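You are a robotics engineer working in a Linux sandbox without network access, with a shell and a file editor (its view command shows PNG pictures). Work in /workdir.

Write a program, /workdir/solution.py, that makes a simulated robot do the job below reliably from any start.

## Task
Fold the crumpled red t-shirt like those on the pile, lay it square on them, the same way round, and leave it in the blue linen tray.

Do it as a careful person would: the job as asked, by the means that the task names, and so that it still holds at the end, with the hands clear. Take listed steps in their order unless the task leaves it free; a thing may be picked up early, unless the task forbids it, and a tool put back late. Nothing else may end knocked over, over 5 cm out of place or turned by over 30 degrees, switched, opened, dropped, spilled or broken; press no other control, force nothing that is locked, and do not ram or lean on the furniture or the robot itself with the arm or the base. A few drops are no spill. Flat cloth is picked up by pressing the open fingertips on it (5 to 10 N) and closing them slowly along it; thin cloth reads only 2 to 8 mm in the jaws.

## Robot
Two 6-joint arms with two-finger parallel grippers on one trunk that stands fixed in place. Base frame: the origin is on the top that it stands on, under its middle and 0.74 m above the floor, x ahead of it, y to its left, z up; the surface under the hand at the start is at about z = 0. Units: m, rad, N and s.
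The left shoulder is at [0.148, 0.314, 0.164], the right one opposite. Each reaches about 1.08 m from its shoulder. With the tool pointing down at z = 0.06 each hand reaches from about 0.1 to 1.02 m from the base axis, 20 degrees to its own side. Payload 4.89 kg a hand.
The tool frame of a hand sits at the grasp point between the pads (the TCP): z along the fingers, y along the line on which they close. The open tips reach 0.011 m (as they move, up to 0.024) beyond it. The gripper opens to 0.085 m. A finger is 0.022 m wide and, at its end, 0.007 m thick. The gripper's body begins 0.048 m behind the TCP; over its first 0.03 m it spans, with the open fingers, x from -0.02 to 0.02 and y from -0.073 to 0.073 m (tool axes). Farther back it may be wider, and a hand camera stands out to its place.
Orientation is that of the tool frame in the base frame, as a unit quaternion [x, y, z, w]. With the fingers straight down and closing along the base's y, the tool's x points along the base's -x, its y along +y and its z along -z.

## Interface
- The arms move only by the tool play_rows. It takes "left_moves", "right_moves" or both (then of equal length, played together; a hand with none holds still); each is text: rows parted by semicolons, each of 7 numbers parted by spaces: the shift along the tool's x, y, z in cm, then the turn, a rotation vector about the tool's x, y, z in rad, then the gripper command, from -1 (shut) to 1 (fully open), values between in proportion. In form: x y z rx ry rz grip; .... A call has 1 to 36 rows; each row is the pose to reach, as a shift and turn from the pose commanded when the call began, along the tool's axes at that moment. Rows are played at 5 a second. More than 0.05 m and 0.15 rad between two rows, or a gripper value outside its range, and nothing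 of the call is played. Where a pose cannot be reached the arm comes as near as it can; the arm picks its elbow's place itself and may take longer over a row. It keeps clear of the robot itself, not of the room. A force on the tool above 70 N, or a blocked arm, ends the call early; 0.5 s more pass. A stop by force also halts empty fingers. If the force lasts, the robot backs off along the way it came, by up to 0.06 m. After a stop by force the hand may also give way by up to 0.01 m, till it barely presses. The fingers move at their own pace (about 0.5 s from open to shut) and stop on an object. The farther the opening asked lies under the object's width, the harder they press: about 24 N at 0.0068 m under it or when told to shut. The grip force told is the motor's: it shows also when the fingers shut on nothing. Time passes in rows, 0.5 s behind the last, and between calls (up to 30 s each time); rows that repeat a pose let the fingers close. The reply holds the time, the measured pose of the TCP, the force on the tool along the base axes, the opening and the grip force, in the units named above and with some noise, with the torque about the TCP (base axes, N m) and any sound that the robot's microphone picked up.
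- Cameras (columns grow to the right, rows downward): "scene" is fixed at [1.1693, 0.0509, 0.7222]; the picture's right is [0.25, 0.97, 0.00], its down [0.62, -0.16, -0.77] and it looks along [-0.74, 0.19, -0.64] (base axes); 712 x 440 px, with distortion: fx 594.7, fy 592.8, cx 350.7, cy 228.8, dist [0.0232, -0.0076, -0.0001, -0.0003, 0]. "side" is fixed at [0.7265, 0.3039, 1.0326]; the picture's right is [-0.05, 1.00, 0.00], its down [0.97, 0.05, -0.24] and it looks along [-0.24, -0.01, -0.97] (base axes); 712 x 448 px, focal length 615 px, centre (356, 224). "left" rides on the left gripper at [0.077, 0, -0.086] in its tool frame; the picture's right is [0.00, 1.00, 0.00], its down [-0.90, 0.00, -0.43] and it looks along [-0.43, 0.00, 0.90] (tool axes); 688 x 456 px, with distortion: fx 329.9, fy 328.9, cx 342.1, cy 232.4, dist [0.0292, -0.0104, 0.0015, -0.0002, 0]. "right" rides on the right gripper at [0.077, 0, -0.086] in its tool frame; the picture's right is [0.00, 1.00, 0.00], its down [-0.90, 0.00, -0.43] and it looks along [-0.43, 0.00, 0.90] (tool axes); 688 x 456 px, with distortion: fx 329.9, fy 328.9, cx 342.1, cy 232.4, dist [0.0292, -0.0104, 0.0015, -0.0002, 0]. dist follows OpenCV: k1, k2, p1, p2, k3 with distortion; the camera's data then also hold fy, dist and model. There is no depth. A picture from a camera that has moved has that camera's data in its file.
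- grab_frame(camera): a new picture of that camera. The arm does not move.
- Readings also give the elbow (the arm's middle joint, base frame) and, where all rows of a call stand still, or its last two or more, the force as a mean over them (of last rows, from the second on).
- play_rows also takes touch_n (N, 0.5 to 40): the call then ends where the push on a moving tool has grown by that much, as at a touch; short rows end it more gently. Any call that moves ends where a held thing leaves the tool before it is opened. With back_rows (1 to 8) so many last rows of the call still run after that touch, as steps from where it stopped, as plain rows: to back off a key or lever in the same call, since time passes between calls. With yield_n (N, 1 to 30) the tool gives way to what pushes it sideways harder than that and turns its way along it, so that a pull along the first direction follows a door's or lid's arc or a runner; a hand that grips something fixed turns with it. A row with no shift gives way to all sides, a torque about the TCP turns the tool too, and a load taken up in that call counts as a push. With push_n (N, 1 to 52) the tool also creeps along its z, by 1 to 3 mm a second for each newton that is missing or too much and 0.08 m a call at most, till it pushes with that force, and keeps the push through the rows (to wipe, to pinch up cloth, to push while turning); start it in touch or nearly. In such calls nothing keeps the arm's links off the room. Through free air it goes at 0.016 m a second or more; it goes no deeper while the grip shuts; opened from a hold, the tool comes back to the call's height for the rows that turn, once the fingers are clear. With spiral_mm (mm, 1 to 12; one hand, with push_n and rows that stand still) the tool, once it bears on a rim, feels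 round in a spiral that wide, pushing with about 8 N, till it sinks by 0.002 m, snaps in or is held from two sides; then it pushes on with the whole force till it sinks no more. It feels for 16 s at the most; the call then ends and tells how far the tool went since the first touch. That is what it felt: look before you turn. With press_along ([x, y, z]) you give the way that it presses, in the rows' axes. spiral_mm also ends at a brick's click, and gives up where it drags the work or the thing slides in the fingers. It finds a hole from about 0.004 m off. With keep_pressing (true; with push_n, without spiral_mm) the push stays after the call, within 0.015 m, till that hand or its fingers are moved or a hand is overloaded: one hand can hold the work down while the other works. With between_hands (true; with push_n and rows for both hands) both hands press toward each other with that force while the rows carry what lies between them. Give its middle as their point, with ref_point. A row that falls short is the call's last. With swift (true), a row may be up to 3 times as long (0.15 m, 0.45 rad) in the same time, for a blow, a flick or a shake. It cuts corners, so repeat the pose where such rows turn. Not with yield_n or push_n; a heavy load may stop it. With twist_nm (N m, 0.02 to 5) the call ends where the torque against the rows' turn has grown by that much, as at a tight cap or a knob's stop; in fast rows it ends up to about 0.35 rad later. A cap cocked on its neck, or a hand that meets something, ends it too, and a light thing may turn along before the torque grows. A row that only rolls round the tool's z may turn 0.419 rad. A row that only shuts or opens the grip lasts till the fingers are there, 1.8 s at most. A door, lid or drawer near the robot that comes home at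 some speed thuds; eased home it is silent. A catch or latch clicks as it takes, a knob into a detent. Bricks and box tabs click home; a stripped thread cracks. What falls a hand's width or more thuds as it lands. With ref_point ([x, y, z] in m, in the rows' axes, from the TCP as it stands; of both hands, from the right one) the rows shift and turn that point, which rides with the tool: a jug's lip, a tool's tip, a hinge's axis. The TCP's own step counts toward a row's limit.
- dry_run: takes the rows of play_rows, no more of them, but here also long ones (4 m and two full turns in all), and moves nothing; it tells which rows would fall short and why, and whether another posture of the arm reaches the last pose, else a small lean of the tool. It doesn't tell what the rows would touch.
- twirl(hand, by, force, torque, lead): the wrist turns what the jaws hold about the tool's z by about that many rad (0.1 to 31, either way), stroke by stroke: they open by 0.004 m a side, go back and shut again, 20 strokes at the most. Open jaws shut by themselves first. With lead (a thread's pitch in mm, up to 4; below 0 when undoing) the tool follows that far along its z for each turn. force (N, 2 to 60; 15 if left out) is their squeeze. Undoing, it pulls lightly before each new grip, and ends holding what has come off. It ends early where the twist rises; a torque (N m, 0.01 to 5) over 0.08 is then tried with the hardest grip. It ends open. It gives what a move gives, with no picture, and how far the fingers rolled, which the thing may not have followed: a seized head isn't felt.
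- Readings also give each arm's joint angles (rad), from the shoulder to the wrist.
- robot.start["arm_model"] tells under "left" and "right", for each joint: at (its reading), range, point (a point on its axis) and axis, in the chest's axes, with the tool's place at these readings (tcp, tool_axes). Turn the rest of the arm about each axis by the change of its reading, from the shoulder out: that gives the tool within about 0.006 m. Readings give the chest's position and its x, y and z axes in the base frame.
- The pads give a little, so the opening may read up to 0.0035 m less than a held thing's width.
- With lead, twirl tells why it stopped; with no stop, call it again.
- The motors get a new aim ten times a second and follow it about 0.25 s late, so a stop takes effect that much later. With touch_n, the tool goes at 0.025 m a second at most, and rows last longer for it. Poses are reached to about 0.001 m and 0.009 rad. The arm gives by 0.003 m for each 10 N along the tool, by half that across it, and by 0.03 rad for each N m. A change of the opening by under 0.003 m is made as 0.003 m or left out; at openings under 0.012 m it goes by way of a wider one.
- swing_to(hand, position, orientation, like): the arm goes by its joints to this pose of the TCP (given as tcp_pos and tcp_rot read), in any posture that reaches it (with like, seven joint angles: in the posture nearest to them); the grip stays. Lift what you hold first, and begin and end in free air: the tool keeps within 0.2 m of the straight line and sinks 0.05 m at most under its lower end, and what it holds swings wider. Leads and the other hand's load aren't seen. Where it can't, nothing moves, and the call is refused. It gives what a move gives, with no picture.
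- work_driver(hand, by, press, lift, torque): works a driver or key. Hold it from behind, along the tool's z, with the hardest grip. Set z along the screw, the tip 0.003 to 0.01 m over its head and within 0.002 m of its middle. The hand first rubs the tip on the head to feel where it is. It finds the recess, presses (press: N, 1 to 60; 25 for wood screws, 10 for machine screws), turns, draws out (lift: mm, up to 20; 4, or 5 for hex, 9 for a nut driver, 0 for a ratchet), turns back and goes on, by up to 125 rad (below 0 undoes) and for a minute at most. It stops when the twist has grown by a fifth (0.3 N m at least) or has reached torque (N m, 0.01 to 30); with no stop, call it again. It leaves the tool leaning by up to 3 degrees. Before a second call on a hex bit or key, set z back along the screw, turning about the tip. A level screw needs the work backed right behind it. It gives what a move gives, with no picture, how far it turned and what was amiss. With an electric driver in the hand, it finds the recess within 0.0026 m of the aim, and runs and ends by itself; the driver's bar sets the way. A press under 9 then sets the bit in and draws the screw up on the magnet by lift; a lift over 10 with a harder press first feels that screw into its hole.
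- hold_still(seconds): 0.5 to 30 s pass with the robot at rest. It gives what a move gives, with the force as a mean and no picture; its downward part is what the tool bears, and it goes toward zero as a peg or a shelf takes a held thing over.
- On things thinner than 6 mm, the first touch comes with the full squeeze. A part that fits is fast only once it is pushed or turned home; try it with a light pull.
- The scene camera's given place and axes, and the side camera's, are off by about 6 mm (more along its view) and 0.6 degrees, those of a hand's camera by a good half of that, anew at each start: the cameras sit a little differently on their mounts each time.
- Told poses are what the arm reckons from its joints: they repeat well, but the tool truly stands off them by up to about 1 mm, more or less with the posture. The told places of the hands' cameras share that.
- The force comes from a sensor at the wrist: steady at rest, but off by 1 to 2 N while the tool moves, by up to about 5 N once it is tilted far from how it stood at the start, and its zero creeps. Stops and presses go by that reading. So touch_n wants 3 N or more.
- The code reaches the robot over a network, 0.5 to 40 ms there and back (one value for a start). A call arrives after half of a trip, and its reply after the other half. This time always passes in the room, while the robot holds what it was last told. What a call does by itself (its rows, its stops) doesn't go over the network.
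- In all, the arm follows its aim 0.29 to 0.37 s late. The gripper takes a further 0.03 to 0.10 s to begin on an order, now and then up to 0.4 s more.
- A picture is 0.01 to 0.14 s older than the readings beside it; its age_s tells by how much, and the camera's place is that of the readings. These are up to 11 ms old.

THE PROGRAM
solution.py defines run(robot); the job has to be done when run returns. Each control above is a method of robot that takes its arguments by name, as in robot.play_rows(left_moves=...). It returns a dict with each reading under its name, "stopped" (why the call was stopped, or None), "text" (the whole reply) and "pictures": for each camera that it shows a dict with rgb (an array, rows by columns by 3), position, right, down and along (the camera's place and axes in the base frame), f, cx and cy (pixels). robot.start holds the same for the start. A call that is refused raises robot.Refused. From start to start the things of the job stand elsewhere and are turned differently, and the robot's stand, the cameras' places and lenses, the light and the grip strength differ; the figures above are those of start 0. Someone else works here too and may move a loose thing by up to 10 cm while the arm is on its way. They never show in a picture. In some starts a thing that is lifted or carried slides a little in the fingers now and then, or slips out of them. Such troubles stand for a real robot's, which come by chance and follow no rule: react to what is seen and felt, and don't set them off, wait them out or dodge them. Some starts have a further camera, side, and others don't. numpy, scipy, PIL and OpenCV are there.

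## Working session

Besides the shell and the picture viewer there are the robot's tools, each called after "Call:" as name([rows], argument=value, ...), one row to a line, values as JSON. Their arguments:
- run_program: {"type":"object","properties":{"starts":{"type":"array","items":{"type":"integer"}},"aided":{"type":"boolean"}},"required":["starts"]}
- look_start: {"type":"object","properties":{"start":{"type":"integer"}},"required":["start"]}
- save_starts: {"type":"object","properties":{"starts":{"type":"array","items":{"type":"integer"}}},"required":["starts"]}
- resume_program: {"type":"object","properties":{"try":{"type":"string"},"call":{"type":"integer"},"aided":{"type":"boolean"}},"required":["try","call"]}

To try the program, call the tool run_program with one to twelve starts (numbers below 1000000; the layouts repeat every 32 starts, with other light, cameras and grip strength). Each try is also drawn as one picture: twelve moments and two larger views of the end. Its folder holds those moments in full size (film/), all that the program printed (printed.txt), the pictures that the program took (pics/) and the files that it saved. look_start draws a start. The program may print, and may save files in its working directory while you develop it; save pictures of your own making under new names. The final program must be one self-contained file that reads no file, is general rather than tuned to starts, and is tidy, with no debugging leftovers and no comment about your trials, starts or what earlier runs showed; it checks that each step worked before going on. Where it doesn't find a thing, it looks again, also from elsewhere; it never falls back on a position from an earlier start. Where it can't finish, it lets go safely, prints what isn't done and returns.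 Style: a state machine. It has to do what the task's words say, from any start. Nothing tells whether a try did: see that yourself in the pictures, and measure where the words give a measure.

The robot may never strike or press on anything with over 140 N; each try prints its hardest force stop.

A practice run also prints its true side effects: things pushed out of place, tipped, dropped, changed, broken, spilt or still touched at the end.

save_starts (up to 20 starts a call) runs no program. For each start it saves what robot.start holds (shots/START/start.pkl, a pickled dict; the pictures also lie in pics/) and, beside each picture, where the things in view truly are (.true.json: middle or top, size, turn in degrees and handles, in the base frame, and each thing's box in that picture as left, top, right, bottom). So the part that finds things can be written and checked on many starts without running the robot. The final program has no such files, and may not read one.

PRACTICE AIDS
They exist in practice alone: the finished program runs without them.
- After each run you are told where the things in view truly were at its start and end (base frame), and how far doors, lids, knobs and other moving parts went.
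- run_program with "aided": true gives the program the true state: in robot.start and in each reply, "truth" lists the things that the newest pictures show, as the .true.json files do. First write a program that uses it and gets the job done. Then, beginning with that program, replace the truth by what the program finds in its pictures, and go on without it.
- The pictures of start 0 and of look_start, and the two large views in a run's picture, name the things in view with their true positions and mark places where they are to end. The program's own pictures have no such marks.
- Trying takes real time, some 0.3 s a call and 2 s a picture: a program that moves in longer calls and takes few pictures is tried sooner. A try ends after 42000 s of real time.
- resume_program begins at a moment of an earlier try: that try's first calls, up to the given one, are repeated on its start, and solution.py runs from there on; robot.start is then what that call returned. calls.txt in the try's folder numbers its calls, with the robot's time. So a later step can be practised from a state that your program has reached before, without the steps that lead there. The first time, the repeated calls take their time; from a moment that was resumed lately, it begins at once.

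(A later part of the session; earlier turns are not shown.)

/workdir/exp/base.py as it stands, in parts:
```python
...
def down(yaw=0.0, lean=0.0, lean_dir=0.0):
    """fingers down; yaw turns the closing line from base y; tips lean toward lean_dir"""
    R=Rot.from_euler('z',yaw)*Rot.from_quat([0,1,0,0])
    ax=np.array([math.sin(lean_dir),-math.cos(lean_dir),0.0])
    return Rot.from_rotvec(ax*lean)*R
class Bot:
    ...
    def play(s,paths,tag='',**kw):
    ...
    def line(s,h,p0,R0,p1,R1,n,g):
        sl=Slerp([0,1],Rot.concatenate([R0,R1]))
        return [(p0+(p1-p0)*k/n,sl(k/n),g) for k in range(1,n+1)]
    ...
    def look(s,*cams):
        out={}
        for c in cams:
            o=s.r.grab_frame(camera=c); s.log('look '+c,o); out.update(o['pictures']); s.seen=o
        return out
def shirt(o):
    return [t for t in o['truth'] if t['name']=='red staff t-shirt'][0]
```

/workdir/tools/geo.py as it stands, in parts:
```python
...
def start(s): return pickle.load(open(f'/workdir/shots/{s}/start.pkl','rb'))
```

View /workdir/runs/003_start18/film.png

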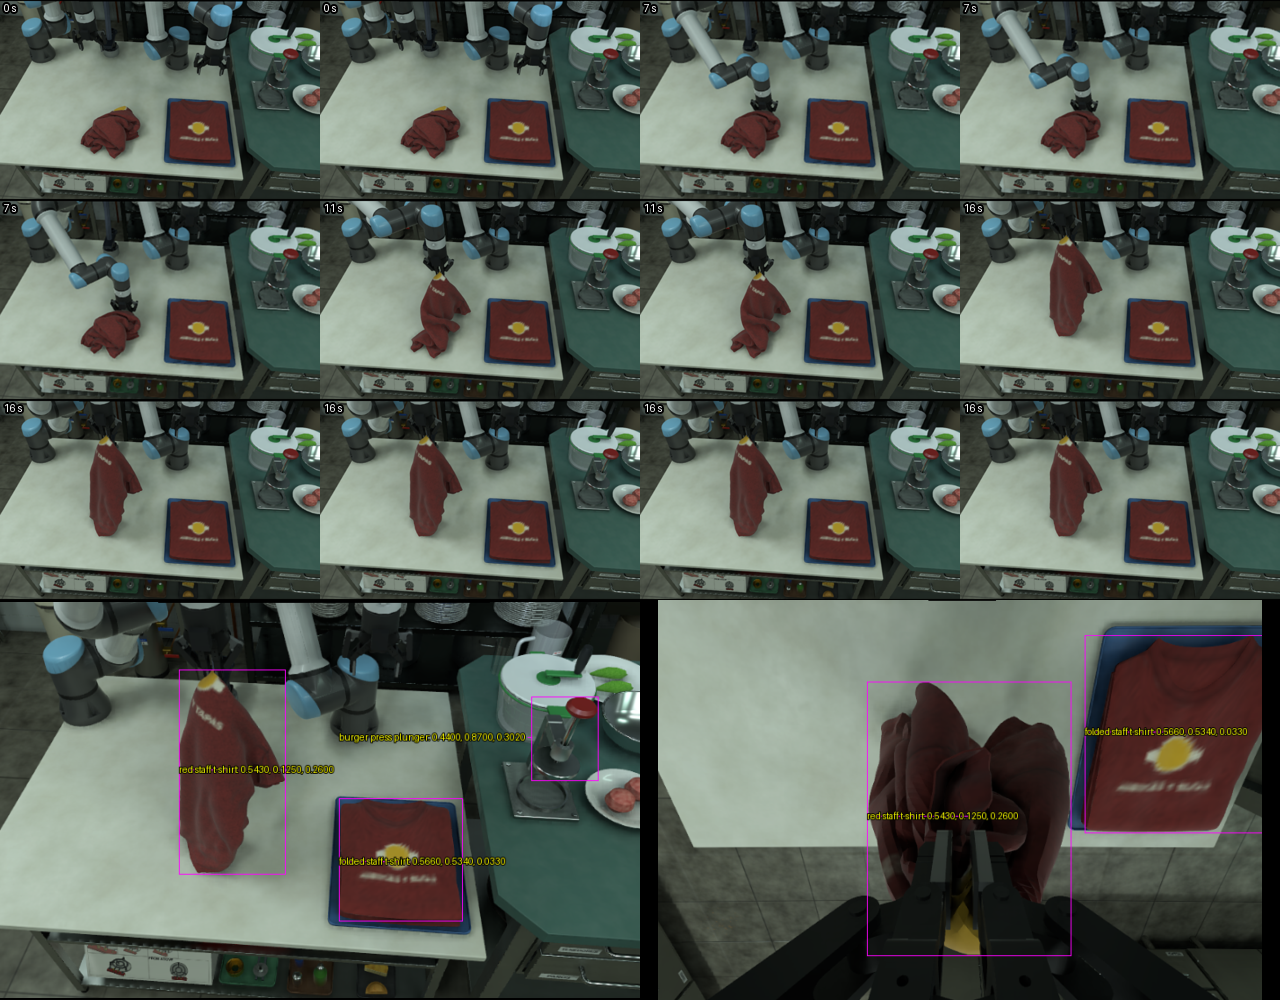

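```bash
cd /workdir; python3 - <<'E'
import cv2, numpy as np
a=cv2.imread('runs/003_start18/pics/002_right.png'); b=cv2.imread('runs/003_start18/pics/009_right.png')
c=cv2.imread('shots/12/pics/000_right.png'); d=cv2.imread('shots/20/pics/000_right.png')
im=np.vstack([np.hstack([a,b]),np.hstack([c,d])])
im=(255*(im/255.)**0.7).astype(np.uint8)
cv2.imwrite('view/o.jpg',im,[1,92])
E
ps aux --sort=-%cpu | head -5
```

```text
USER       PID %CPU %MEM    VSZ   RSS TTY      STAT START   TIME COMMAND
root         1  0.3  0.3  64676 12596 ?        S<Ll 17:18   0:05 /process_api --firecracker-init --addr 0.0.0.0:2024 --max-ws-buffer-size 32768 --block-local-connections --log-vsock-port 5002 --control-vsock-port 5001 --listen-vsock-port 2024 --tcp-readiness-only --auth-required
root      1175  0.1  0.0      0     0 ?        I    17:45   0:00 [kdamond.0]
root      1037  0.0  0.0      0     0 ?        I    17:36   0:00 [kworker/1:1-mm_percpu_wq]
```

View /workdir/view/o.jpg

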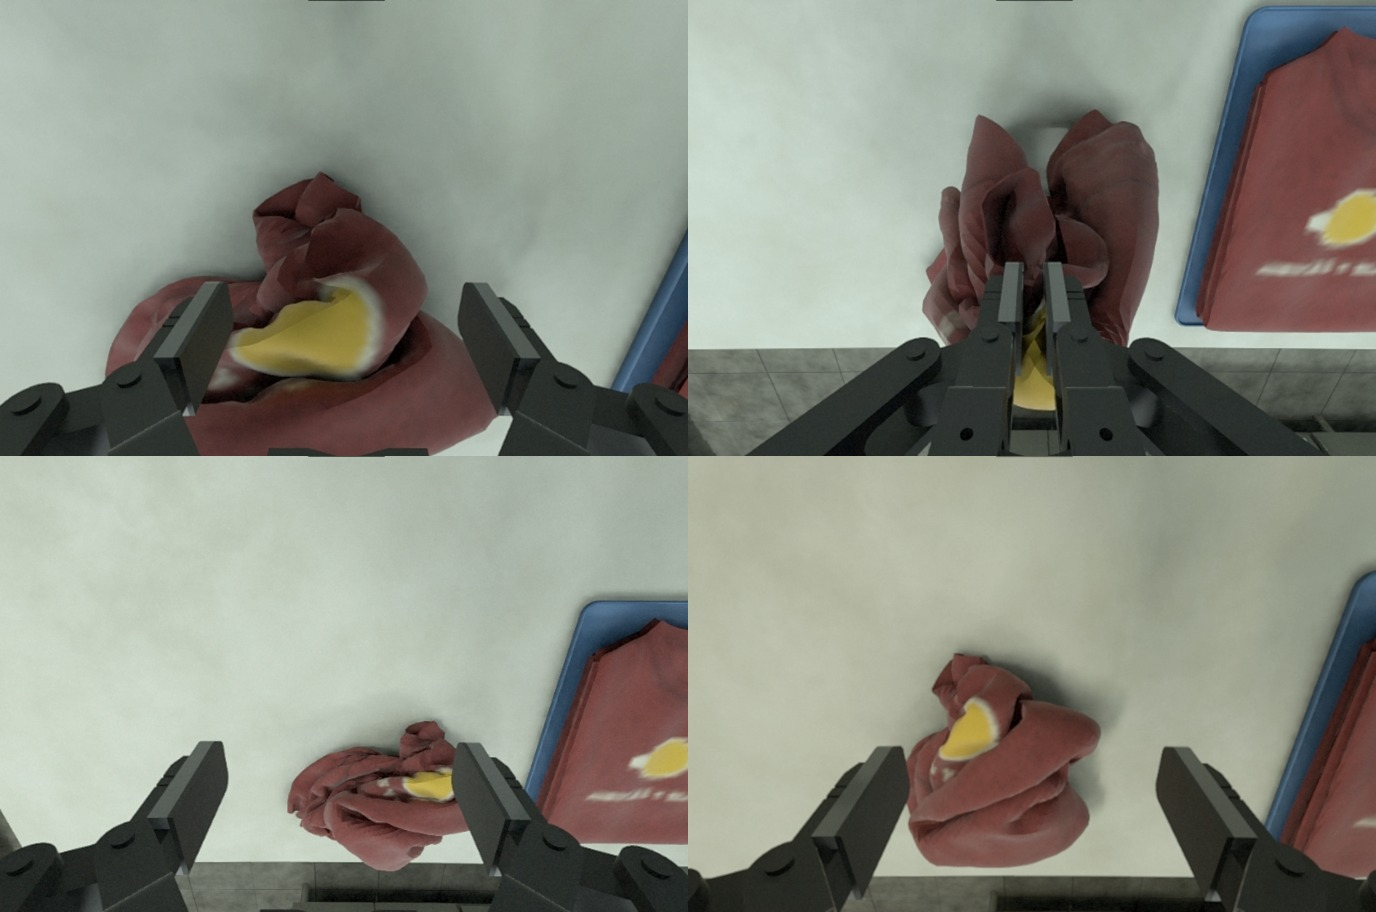

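```bash
cd /workdir; cat >> exp/base.py <<'E'
BASE={'left':np.array([0.06,0.42,0.164]),'right':np.array([0.06,-0.42,0.164])}
def slack(h,p,R):
    """how far the arm could still stretch at this pose"""
    z=R.apply([0,0,1]); W=np.array(p)-0.242*z-BASE[h]; r=math.hypot(W[0],W[1])
    if r<0.16: return -1
    sg=1 if h=='right' else -1
    a=math.atan2(W[1],W[0])-sg*math.asin(0.1333/r)
    n=np.array([-math.sin(a),math.cos(a),0]); a5=np.cross(z,n); a5/=np.linalg.norm(a5)+1e-9
    J=W-0.0997*a5-sg*0.1333*n
    return 0.817-np.linalg.norm(J)
def reachable(h,p,yaw=0.0,lean_dir=None,margin=0.03):
    d=np.array(p)-BASE[h]
    if lean_dir is None: lean_dir=math.atan2(d[1],d[0])
    for lean in np.arange(0,2.0,0.02):
        R=down(yaw,lean,lean_dir)
        if slack(h,p,R)>margin: return R
    return R
def tip(g): return float(np.interp(g,[-1,-0.5,0,0.5,1],[0.024,0.0235,0.021,0.017,0.011]))
def path(b,tag,step=0.045,swift=False,yaws={},dirs={},tail=[],**wps):
    """waypoints per hand, played together, leaning as needed"""
    K=len(next(iter(wps.values()))); P={h:[] for h in wps}
    cur={h:(b.p[h],b.R[h]) for h in wps}
    for k in range(K):
        to={h:(np.array(wps[h][k],float),reachable(h,wps[h][k],yaws.get(h,0.0),dirs.get(h))) for h in wps}
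        n=max(max(math.ceil(np.linalg.norm(to[h][0]-cur[h][0])/step),math.ceil((cur[h][1].inv()*to[h][1]).magnitude()/(0.3 if swift else 0.14))) for h in wps)
        for h in wps: P[h]+=b.line(h,*cur[h],*to[h],max(n,1),b.grip[h])
        cur=to
    for g in tail:
        for h in wps: P[h].append((*cur[h],g))
    n=len(P[h])
    for i in range(0,n,36):
        o=b.play({h:r[i:i+36] for h,r in P.items()},tag,**({'swift':True} if swift else {}))
        if o['stopped']: break
    return o
def pinch(b,g=0.0,yaws={},force=7,z=0.0,hover=0.13,**pts):
    for h in pts: b.grip[h]=g
    path(b,'to pinch',step=0.1,swift=True,yaws=yaws,**{h:[[p[0],p[1],hover],[p[0],p[1],z+tip(g)+0.012]] for h,p in pts.items()})
    gs=[g,g,g]+list(np.linspace(g,-1,5)[1:])
    return b.play({h:[(b.p[h],b.R[h],x) for x in gs] for h in pts},'pinch',push_n=force)
def aim(target,cam_pos):
    """tool pose that puts the hand camera at cam_pos looking at target, picture upright"""
    al=np.array(target,float)-cam_pos; al/=np.linalg.norm(al)
    rt=np.cross(al,[0,0,1.0]); rt/=np.linalg.norm(rt); dn=np.cross(al,rt)
    C=np.array([[0,1,0],[-0.9027,0,-0.4303],[-0.4303,0,0.9027]]).T
    R=Rot.from_matrix(np.stack([rt,dn,al],1)@C.T)
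    return np.array(cam_pos)-R.apply([0.077,0,-0.086]),R
def which(robot):
    for s in range(32):
        d=pickle.load(open(f'/workdir/shots/{s}/start.pkl','rb'))
        if np.allclose(d['left_tcp_pos'],robot.start['left_tcp_pos'],atol=0.002) and np.allclose(d['right_tcp_pos'],robot.start['right_tcp_pos'],atol=0.002): return s
E
cat > exp/e2.py <<'E'
def top(b,h='right'):
    path(b,'view',step=0.12,swift=True,**{h:[[0.40,-0.1,0.55]]}); b.look(h,'scene')
def run(robot):
    b=Bot(robot); T=shirt(robot.start); n=np.array(T['neck']); c=np.array(T['centre'])
    print('began',time.strftime('%H:%M:%S'))
    v=int(np.argmin([np.linalg.norm(c[:2]-q) for q in ([0.618,0.13],[0.631,0.158],[0.668,0.123])]))
    if v==0:
        u=(n-c); u[2]=0; u/=np.linalg.norm(u); p=n+0.015*u
        pinch(b,right=p,yaws={'right':-0.3})
        path(b,'lift',step=0.09,swift=True,right=[[p[0],p[1],0.3],[0.55,-0.08,0.85]])
        b.look('scene','side')
        path(b,'lay',step=0.08,swift=True,right=[[0.85,-0.08,0.72],[0.6,-0.08,0.4],[0.22,-0.08,0.04]],tail=[-1,0,0])
        top(b)
        T=shirt(b.seen); a,d=sorted(T['own_corners'][2:],key=lambda q:q[1])
        path(b,'clear',step=0.12,swift=True,right=[[0.35,-0.25,0.25]])
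        pinch(b,right=a,left=d)
        path(b,'lift',step=0.08,swift=True,right=[[0.45,-0.3,0.4],[0.6,-0.42,0.8]],left=[[0.45,0.15,0.4],[0.6,0.26,0.8]],dirs={'left':0,'right':0})
        b.look('scene','side')
        path(b,'lay',step=0.08,swift=True,right=[[0.88,-0.42,0.7],[0.6,-0.42,0.3],[0.25,-0.42,0.05]],left=[[0.88,0.26,0.7],[0.6,0.26,0.3],[0.25,0.26,0.05]],dirs={'left':0,'right':0},tail=[-1,0,0])
        path(b,'clear',step=0.12,swift=True,right=[[0.3,-0.3,0.4]],left=[[0.35,0.45,0.4]])
        top(b)
    elif v==1:
        p=np.array(T['own_corners'][0])
        pinch(b,right=p)
        path(b,'lift',step=0.09,swift=True,right=[[p[0],p[1],0.3],[0.5,-0.08,1.0]])
        b.look('scene','side')
    else:
        p=np.array(T['own_corners'][3])
        pinch(b,right=p)
        path(b,'lift',step=0.09,swift=True,right=[[p[0],p[1],0.3],[0.5,-0.08,1.0]])
        b.look('scene','side')
    print('ended',time.strftime('%H:%M:%S'))
E
cat exp/base.py exp/e2.py > solution.py; python3 - <<'E'
exec(open('/workdir/solution.py').read())
print(slack('right',[0.5035,0.136,0.479],down()))
for p in [[0.55,-0.08,0.85],[0.85,-0.08,0.72],[0.5,-0.08,1.0],[0.88,-0.42,0.7],[0.6,-0.42,0.8],[0.4,-0.1,0.55]]:
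    R=reachable('right',p); print(p,np.round(R.apply([0,0,1]),2),slack('right',p,R))
E
```

```text
-0.0008906570672916336
[0.55, -0.08, 0.85] [ 0.72  0.5  -0.49] 0.03413183683260179
[0.85, -0.08, 0.72] [ 0.89  0.38 -0.27] 0.030860947785644965
[0.5, -0.08, 1.0] [0.79 0.61 0.03] 0.033019880966021375
[0.88, -0.42, 0.7] [ 0.87  0.   -0.49] 0.030299385862491923
[0.6, -0.42, 0.8] [ 0.72  0.   -0.7 ] 0.03364973152538664
[0.4, -0.1, 0.55] [ 0.  0. -1.] 0.09913559687876461
```

Call:
run_program(starts=[18,8,13], aided=true)

```text
start 18: the program ran to its end; ended at 36 s after 20 calls; force stops 1, the hardest at 91 N; side effects: none; picture: runs/004_start18/film.png
truly, at the start (base frame, m): blue linen tray inside top [0.564, 0.537, 0.004], turned 90.0 degrees; red staff t-shirt middle [0.618, 0.13, 0.039], its own corners (two of the hem, then the upper outer ends) [[0.729, 0.057, 0.002], [0.658, 0.1, 0.002], [0.647, 0.193, 0.001], [0.666, -0.007, 0.001]], the middle of its top edge [0.503, 0.168, 0.002], 14% lying open; folded staff t-shirt middle [0.566, 0.534, 0.033], turned 91.0 degrees; folded staff t-shirt middle [0.557, 0.538, 0.013], turned 89.0 degrees; blue linen tray middle [0.564, 0.537, 0.005], turned 90.0 degrees; burger press plunger middle [0.44, 0.87, 0.302], slid to -0.0 (shut 0.0, open 0.085)
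truly, at the end (base frame, m): blue linen tray inside top [0.564, 0.537, 0.004], turned 90.0 degrees; red staff t-shirt middle [0.597, -0.073, 0.002], its own corners (two of the hem, then the upper outer ends) [[0.844, -0.009, -0.114], [0.846, -0.099, -0.132], [0.47, -0.064, 0.001], [0.468, -0.069, 0.001]], the middle of its top edge [0.258, -0.065, 0.015], 27% lying open; folded staff t-shirt middle [0.566, 0.534, 0.033], turned 91.0 degrees; burger press plunger middle [0.44, 0.87, 0.302], slid to -0.0 (shut 0.0, open 0.085)
truly, parts that move: burger press plunger slides from 0 (shut) to 85 (open) mm: -0 at the start, -0 to -0 on the way, -0 at the end
 -0.065, 0.015] corners [[0.844, -0.009, -0.114], [0.846, -0.099, -0.132], [0.47, -0.064, 0.001], [0.468, -0.069, 0.001]] top 0.05
[12 pinch] real 530 clock 25.8 stop None | l [0.474 0.027 0.134] F [-0.3, -0.2, 0.3] gap 0.0 | r [ 0.454 -0.105  0.127] F [0.0, -0.1, 0.7] gap 0.0
      open 0.27 neck [0.258, -0.065, 0.015] corners [[0.844, -0.009, -0.114], [0.846, -0.099, -0.132], [0.47, -0.064, 0.001], [0.468, -0.069, 0.001]] top 0.05
[13 lift] real 546 clock 28.8 stop None | l [0.597 0.262 0.799] F [1.0, -0.5, 1.4] gap 0.0 | r [ 0.598 -0.418  0.8  ] F [0.6, -0.2, 0.2] gap 0.0
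      open 0.27 neck [0.258, -0.065, 0.015] corners [[0.844, -0.009, -0.114], [0.846, -0.099, -0.132], [0.47, -0.064, 0.001], [0.468, -0.069, 0.001]] top 0.05
[14 look scene] real 548 clock None stop None
      open 0.27 neck [0.258, -0.065, 0.015] corners [[0.844, -0.009, -0.114], [0.846, -0.099, -0.132], [0.47, -0.064, 0.001], [0.468, -0.069, 0.001]] top 0.05
[15 look side] real 549 clock None stop None
      open 0.27 neck [0.258, -0.065, 0.015] corners [[0.844, -0.009, -0.114], [0.846, -0.099, -0.132], [0.47, -0.064, 0.001], [0.468, -0.069, 0.001]] top 0.05
[16 lay] real 564 clock 32.9 stop None | l [0.252 0.262 0.05 ] F [-0.3, 0.1, -0.2] gap 0.0 | r [ 0.274 -0.421  0.064] F [0.8, -0.3, 0.1] gap 0.0
      open 0.27 neck [0.258, -0.065, 0.015] corners [[0.844, -0.009, -0.114], [0.846, -0.099, -0.132], [0.47, -0.064, 0.001], [0.468, -0.069, 0.001]] top 0.05
[17 clear] real 570 clock 34.3 stop None | l [0.352 0.45  0.399] F [-0.4, 0.5, 0.2] gap 0.0433 | r [ 0.302 -0.3    0.399] F [0.9, 0.5, 0.1] gap 0.0433
      open 0.27 neck [0.258, -0.065, 0.015] corners [[0.844, -0.009, -0.114], [0.846, -0.099, -0.132], [0.47, -0.064, 0.001], [0.468, -0.069, 0.001]] top 0.05
[18 view] real 576 clock 35.7 stop None | l [0.352 0.45  0.4  ] F [-0.2, 0.1, -0.2] gap 0.0433 | r [ 0.401 -0.101  0.551] F [0.6, -0.3, 0.5] gap 0.0433
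      open 0.27 neck [0.258, -0.065, 0.015] corners [[0.844, -0.009, -0.114], [0.846, -0.099, -0.132], [0.47, -0.064, 0.001], [0.468, -0.069, 0.001]] top 0.05
[19 look right] real 577 clock None stop None
      open 0.27 neck [0.258, -0.065, 0.015] corners [[0.844, -0.009, -0.114], [0.846, -0.099, -0.132], [0.47, -0.064, 0.001], [0.468, -0.069, 0.001]] top 0.05
[20 look scene] real 579 clock None stop None
      open 0.27 neck [0.258, -0.065, 0.015] corners [[0.844, -0.009, -0.114], [0.846, -0.099, -0.132], [0.47, -0.064, 0.001], [0.468, -0.069, 0.001]] top 0.05
ended 17:59:14

start 8: the program ran to its end; ended at 15 s after 5 calls; force stops 0; side effects: staff tee is still touched; picture: runs/004_start8/film.png
truly, at the start (base frame, m): blue linen tray inside top [0.53, 0.544, 0.004], turned 90.0 degrees; red staff t-shirt middle [0.631, 0.158, 0.039], its own corners (two of the hem, then the upper outer ends) [[0.728, 0.067, 0.002], [0.666, 0.121, 0.002], [0.671, 0.215, 0.001], [0.655, 0.014, 0.001]], the middle of its top edge [0.524, 0.215, 0.002], 14% lying open; folded staff t-shirt middle [0.531, 0.54, 0.033], turned 91.0 degrees; folded staff t-shirt middle [0.524, 0.543, 0.013], turned 90.0 degrees; blue linen tray middle [0.53, 0.544, 0.005], turned 90.0 degrees; burger press plunger middle [0.44, 0.87, 0.302], slid to -0.0 (shut 0.0, open 0.085)
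truly, at the end (base frame, m): blue linen tray inside top [0.53, 0.544, 0.004], turned 90.0 degrees; red staff t-shirt middle [0.479, -0.033, 0.552], its own corners (two of the hem, then the upper outer ends) [[0.521, -0.068, 0.999], [0.406, -0.033, 0.566], [0.49, 0.021, 0.228], [0.412, -0.004, 0.462]], the middle of its top edge [0.506, -0.093, 0.301], 7% lying open; folded staff t-shirt middle [0.531, 0.54, 0.033], turned 91.0 degrees; folded staff t-shirt middle [0.524, 0.543, 0.013], turned 90.0 degrees; blue linen tray middle [0.53, 0.544, 0.005], turned 90.0 degrees; burger press plunger middle [0.44, 0.87, 0.302], slid to -0.0 (shut 0.0, open 0.085)
truly, parts that move: burger press plunger slides from 0 (shut) to 85 (open) mm: -0 at the start, -0 to -0 on the way, -0 at the end
began 17:49:38
[1 to pinch] real 14 clock 1.8 stop None | l [0.374 0.505 0.315] F [-0.2, 0.1, 0.2] gap 0.0852 | r [0.728 0.066 0.033] F [0.6, 0.5, -0.2] gap 0.0428
      open 0.14 neck [0.524, 0.215, 0.002] corners [[0.728, 0.066, 0.002], [0.666, 0.121, 0.002], [0.671, 0.215, 0.001], [0.655, 0.014, 0.001]] top 0.112
[2 pinch] real 287 clock 11.1 stop None | l [0.374 0.505 0.315] F [0.0, -0.3, -0.2] gap 0.0852 | r [0.728 0.067 0.026] F [1.0, -0.2, 6.3] gap 0.0044
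      open 0.14 neck [0.524, 0.215, 0.002] corners [[0.73, 0.067, 0.004], [0.666, 0.121, 0.002], [0.671, 0.215, 0.001], [0.655, 0.014, 0.001]] top 0.112
[3 lift] real 380 clock 14.6 stop None | l [0.374 0.505 0.315] F [0.3, -0.2, 0.0] gap 0.0852 | r [ 0.501 -0.08   0.998] F [0.2, -0.6, -1.8] gap 0.0044
      open 0.06 neck [0.494, -0.106, 0.302] corners [[0.52, -0.068, 0.999], [0.408, -0.022, 0.567], [0.486, 0.022, 0.227], [0.408, 0.008, 0.463]] top 1.007
[4 look scene] real 383 clock None stop None
      open 0.06 neck [0.498, -0.102, 0.301] corners [[0.52, -0.068, 0.999], [0.407, -0.025, 0.567], [0.486, 0.022, 0.227], [0.409, 0.003, 0.463]] top 1.007
[5 look side] real 385 clock None stop None
      open 0.07 neck [0.503, -0.096, 0.301] corners [[0.521, -0.068, 0.999], [0.406, -0.03, 0.566], [0.488, 0.021, 0.228], [0.411, -0.002, 0.462]] top 1.007
ended 17:56:03

start 13: the program ran to its end; ended at 9 s after 5 calls; force stops 0; side effects: staff tee is still touched; picture: runs/004_start13/film.png
truly, at the start (base frame, m): blue linen tray inside top [0.561, 0.542, 0.004], turned 90.0 degrees; red staff t-shirt middle [0.668, 0.123, 0.039], its own corners (two of the hem, then the upper outer ends) [[0.786, 0.063, 0.002], [0.711, 0.098, 0.002], [0.69, 0.189, 0.001], [0.731, -0.008, 0.001]], the middle of its top edge [0.549, 0.149, 0.002], 14% lying open; folded staff t-shirt middle [0.562, 0.539, 0.033], turned 91.0 degrees; folded staff t-shirt middle [0.554, 0.542, 0.013], turned 90.0 degrees; blue linen tray middle [0.561, 0.542, 0.005], turned 90.0 degrees; burger press plunger middle [0.44, 0.87, 0.302], slid to -0.0 (shut 0.0, open 0.085)
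truly, at the end (base frame, m): blue linen tray inside top [0.561, 0.542, 0.004], turned 90.0 degrees; red staff t-shirt middle [0.541, -0.064, 0.581], its own corners (two of the hem, then the upper outer ends) [[0.554, -0.16, 0.466], [0.663, -0.107, 0.238], [0.597, 0.006, 0.306], [0.523, -0.054, 0.994]], the middle of its top edge [0.464, -0.06, 0.627], 10% lying open; folded staff t-shirt middle [0.562, 0.539, 0.033], turned 91.0 degrees; folded staff t-shirt middle [0.554, 0.542, 0.013], turned 90.0 degrees; blue linen tray middle [0.561, 0.542, 0.005], turned 90.0 degrees; burger press plunger middle [0.44, 0.87, 0.302], slid to -0.0 (shut 0.0, open 0.085)
truly, parts that move: burger press plunger slides from 0 (shut) to 85 (open) mm: -0 at the start, -0 to -0 on the way, -0 at the end
began 17:49:37
[1 to pinch] real 16 clock 1.7 stop None | l [0.449 0.487 0.282] F [0.1, 0.0, -0.1] gap 0.0851 | r [ 0.732 -0.008  0.034] F [0.1, -0.4, 1.2] gap 0.0429
      open 0.14 neck [0.549, 0.149, 0.002] corners [[0.786, 0.063, 0.002], [0.711, 0.098, 0.002], [0.69, 0.189, 0.001], [0.732, -0.007, 0.004]] top 0.112
[2 pinch] real 123 clock 4.6 stop None | l [0.449 0.487 0.282] F [-0.1, 0.0, -0.1] gap 0.0851 | r [ 0.731 -0.008  0.029] F [-0.5, 1.1, 6.1] gap 0.0023
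      open 0.14 neck [0.55, 0.146, 0.002] corners [[0.787, 0.062, 0.002], [0.712, 0.096, 0.002], [0.69, 0.189, 0.001], [0.726, -0.008, 0.001]] top 0.11
[3 lift] real 224 clock 8.7 stop None | l [0.449 0.487 0.282] F [0.0, -0.3, -0.1] gap 0.0851 | r [ 0.501 -0.074  0.998] F [-2.1, -1.7, -5.6] gap 0.0023
      open 0.1 neck [0.466, -0.058, 0.627] corners [[0.556, -0.163, 0.467], [0.663, -0.109, 0.238], [0.601, 0.007, 0.307], [0.523, -0.054, 0.994]] top 1.02
[4 look scene] real 227 clock None stop None
      open 0.1 neck [0.466, -0.059, 0.627] corners [[0.555, -0.162, 0.467], [0.663, -0.108, 0.238], [0.6, 0.006, 0.307], [0.523, -0.054, 0.994]] top 1.02
[5 look side] real 229 clock None stop None
      open 0.09 neck [0.465, -0.06, 0.627] corners [[0.554, -0.161, 0.466], [0.663, -0.107, 0.238], [0.598, 0.006, 0.306], [0.523, -0.054, 0.994]] top 1.02
ended 17:53:26
```

```bash
cd /workdir; cat > tools/mont.py <<'E'
import sys, cv2, numpy as np
# usage: mont.py cols width files...
cols=int(sys.argv[1]); w=int(sys.argv[2]); h=int(w*0.645); ims=[]
for f in sys.argv[3:]:
    im=cv2.imread(f); im=cv2.resize(im,(w,h),interpolation=cv2.INTER_AREA if w<im.shape[1] else cv2.INTER_CUBIC)
    im=(255*(im/255.)**0.75).astype(np.uint8)
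    p=f.split('/'); cv2.putText(im,(p[1] if len(p)>2 else '')+' '+p[-1][:-4],(4,14),0,0.45,(0,255,255),1); ims.append(im)
while len(ims)%cols: ims.append(np.zeros_like(ims[0]))
cv2.imwrite('/workdir/view/o.jpg',np.vstack([np.hstack(ims[i:i+cols]) for i in range(0,len(ims),cols)]),[1,88])
E
grep '^\[' runs/004_start18/printed.txt | cut -c1-230 | head -12; grep -A1 '^\[[34] ' runs/004_start18/printed.txt | grep open;  ls runs/004_start*/pics/ | grep png | tr '\n' ' '; python3 tools/mont.py 3 600 runs/004_start18/pics/00[1-9]_scene.png runs/004_start18/pics/00[1-9]_right.png runs/004_start8/pics/00[1-9]_scene.png runs/004_start13/pics/00[1-9]_s*.png
```

```text
[1 to pinch] real 14 clock 1.5 stop None | l [0.468 0.556 0.295] F [0.1, 0.2, -0.1] gap 0.0853 | r [0.489 0.173 0.034] F [1.3, 0.0, 0.7] gap 0.0428
[2 pinch] real 257 clock 9.8 stop None | l [0.468 0.556 0.295] F [0.2, 0.1, 0.1] gap 0.0853 | r [0.489 0.173 0.027] F [-0.2, -1.2, 7.1] gap 0.0027
[3 lift] real 337 clock 12.8 stop None | l [0.468 0.556 0.295] F [-0.2, 0.1, 0.2] gap 0.0853 | r [ 0.552 -0.08   0.848] F [0.2, -0.7, -0.5] gap 0.0027
[4 look scene] real 338 clock None stop None
[5 look side] real 340 clock None stop None
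[6 lay] real 469 clock 17.9 stop None | l [0.468 0.556 0.295] F [-0.3, 0.1, 0.2] gap 0.0853 | r [ 0.223 -0.079  0.038] F [1.0, 0.0, 1.1] gap 0.0428
[7 view] real 501 clock 19.5 stop None | l [0.468 0.556 0.295] F [-0.5, -0.2, 0.3] gap 0.0853 | r [ 0.4  -0.1   0.55] F [0.0, 0.0, 0.3] gap 0.0428
[8 look right] real 502 clock None stop None
[9 look scene] real 504 clock None stop None
[10 clear] real 509 clock 20.8 stop None | l [0.468 0.556 0.294] F [-0.2, 0.2, -0.2] gap 0.0853 | r [ 0.349 -0.251  0.252] F [0.6, 0.5, 0.5] gap 0.0428
[11 to pinch] real 518 clock 22.9 stop stopped in row 8 (right hand): the force on the tool passed its limit at 91 N (the readings are from after the stop) (hand on the other arm); the commanded pose is now the measured one | l [0
[12 pinch] real 530 clock 25.8 stop None | l [0.474 0.027 0.134] F [-0.3, -0.2, 0.3] gap 0.0 | r [ 0.454 -0.105  0.127] F [0.0, -0.1, 0.7] gap 0.0
      open 0.09 neck [0.573, -0.062, 0.836] corners [[0.551, -0.087, 0.149], [0.603, -0.127, 0.133], [0.495, -0.095, 0.473], [0.501, -0.11, 0.52]] top 0.853
      open 0.09 neck [0.573, -0.062, 0.836] corners [[0.553, -0.086, 0.148], [0.604, -0.128, 0.133], [0.496, -0.091, 0.473], [0.501, -0.107, 0.52]] top 0.853
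000_left.png 000_right.png 000_scene.png 000_side.png 005_scene.png 006_side.png 000_left.png 000_right.png 000_scene.png 000_side.png 005_scene.png 006_side.png 010_right.png 011_scene.png 017_scene.png 018_side.png 023_right.png 024_scene.png 000_left.png 000_right.png 000_scene.png 000_side.png 005_scene.png 006_side.png [ WARN:0@0.032] global loadsave.cpp:275 findDecoder imread_('runs/004_start18/pics/00[1-9]_right.png'): can't open/read file: check file path/integrity
Traceback (most recent call last):
  File "/workdir/tools/mont.py", line 5, in <module>
    im=cv2.imread(f); im=cv2.resize(im,(w,h),interpolation=cv2.INTER_AREA if w<im.shape[1] else cv2.INTER_CUBIC)
                                                                               ^^^^^^^^
AttributeError: 'NoneType' object has no attribute 'shape'
```

View /workdir/view/o.jpg

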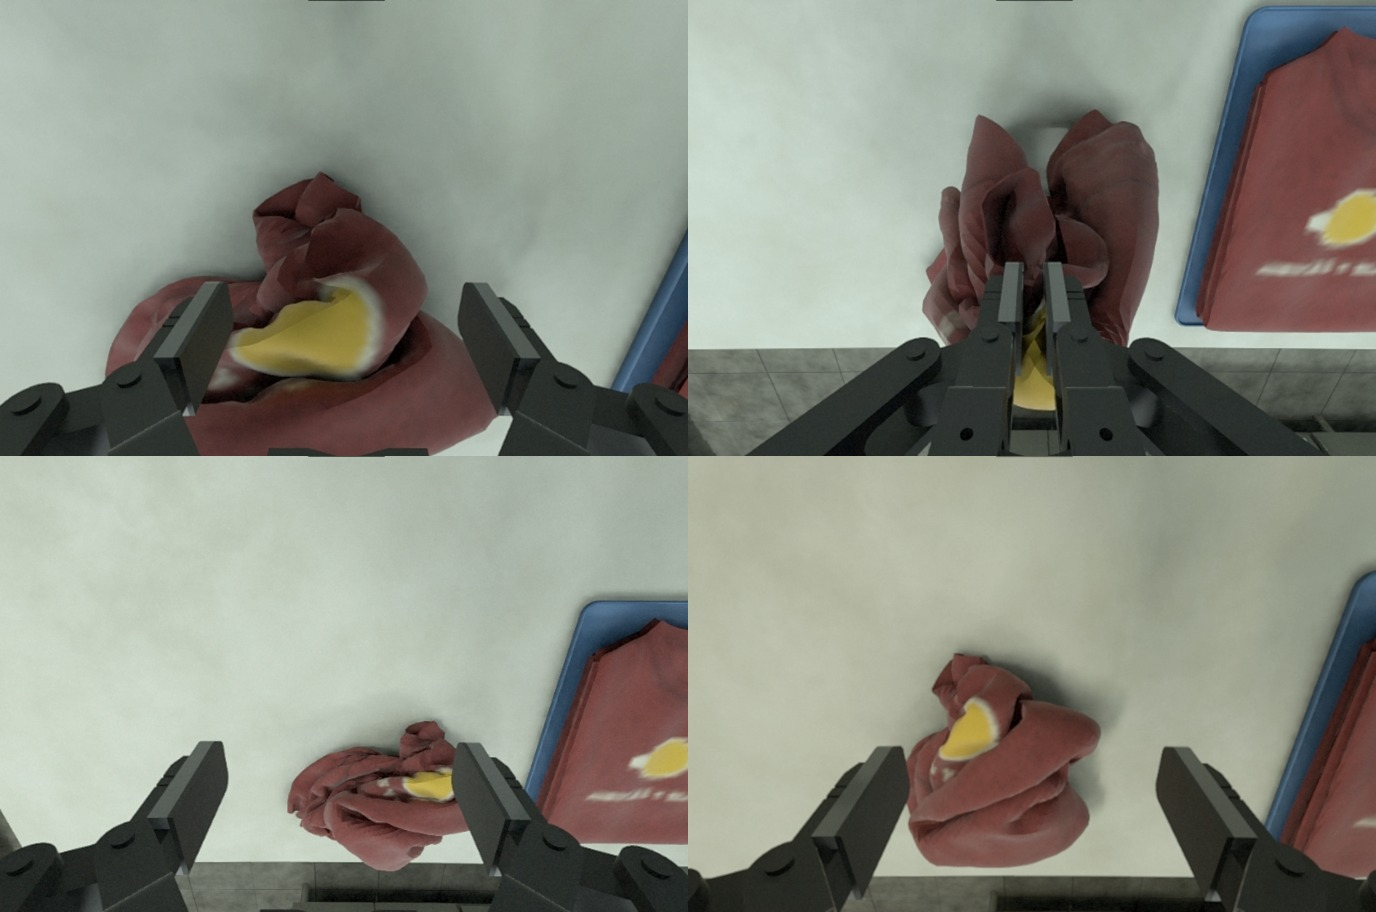

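```bash
cd /workdir; R=runs/004_start; python3 tools/mont.py 2 712 ${R}18/pics/005_scene.png ${R}18/pics/010_right.png ${R}18/pics/011_scene.png ${R}18/pics/017_scene.png  ${R}8/pics/005_scene.png ${R}13/pics/005_scene.png
```

```text
(no output)
```

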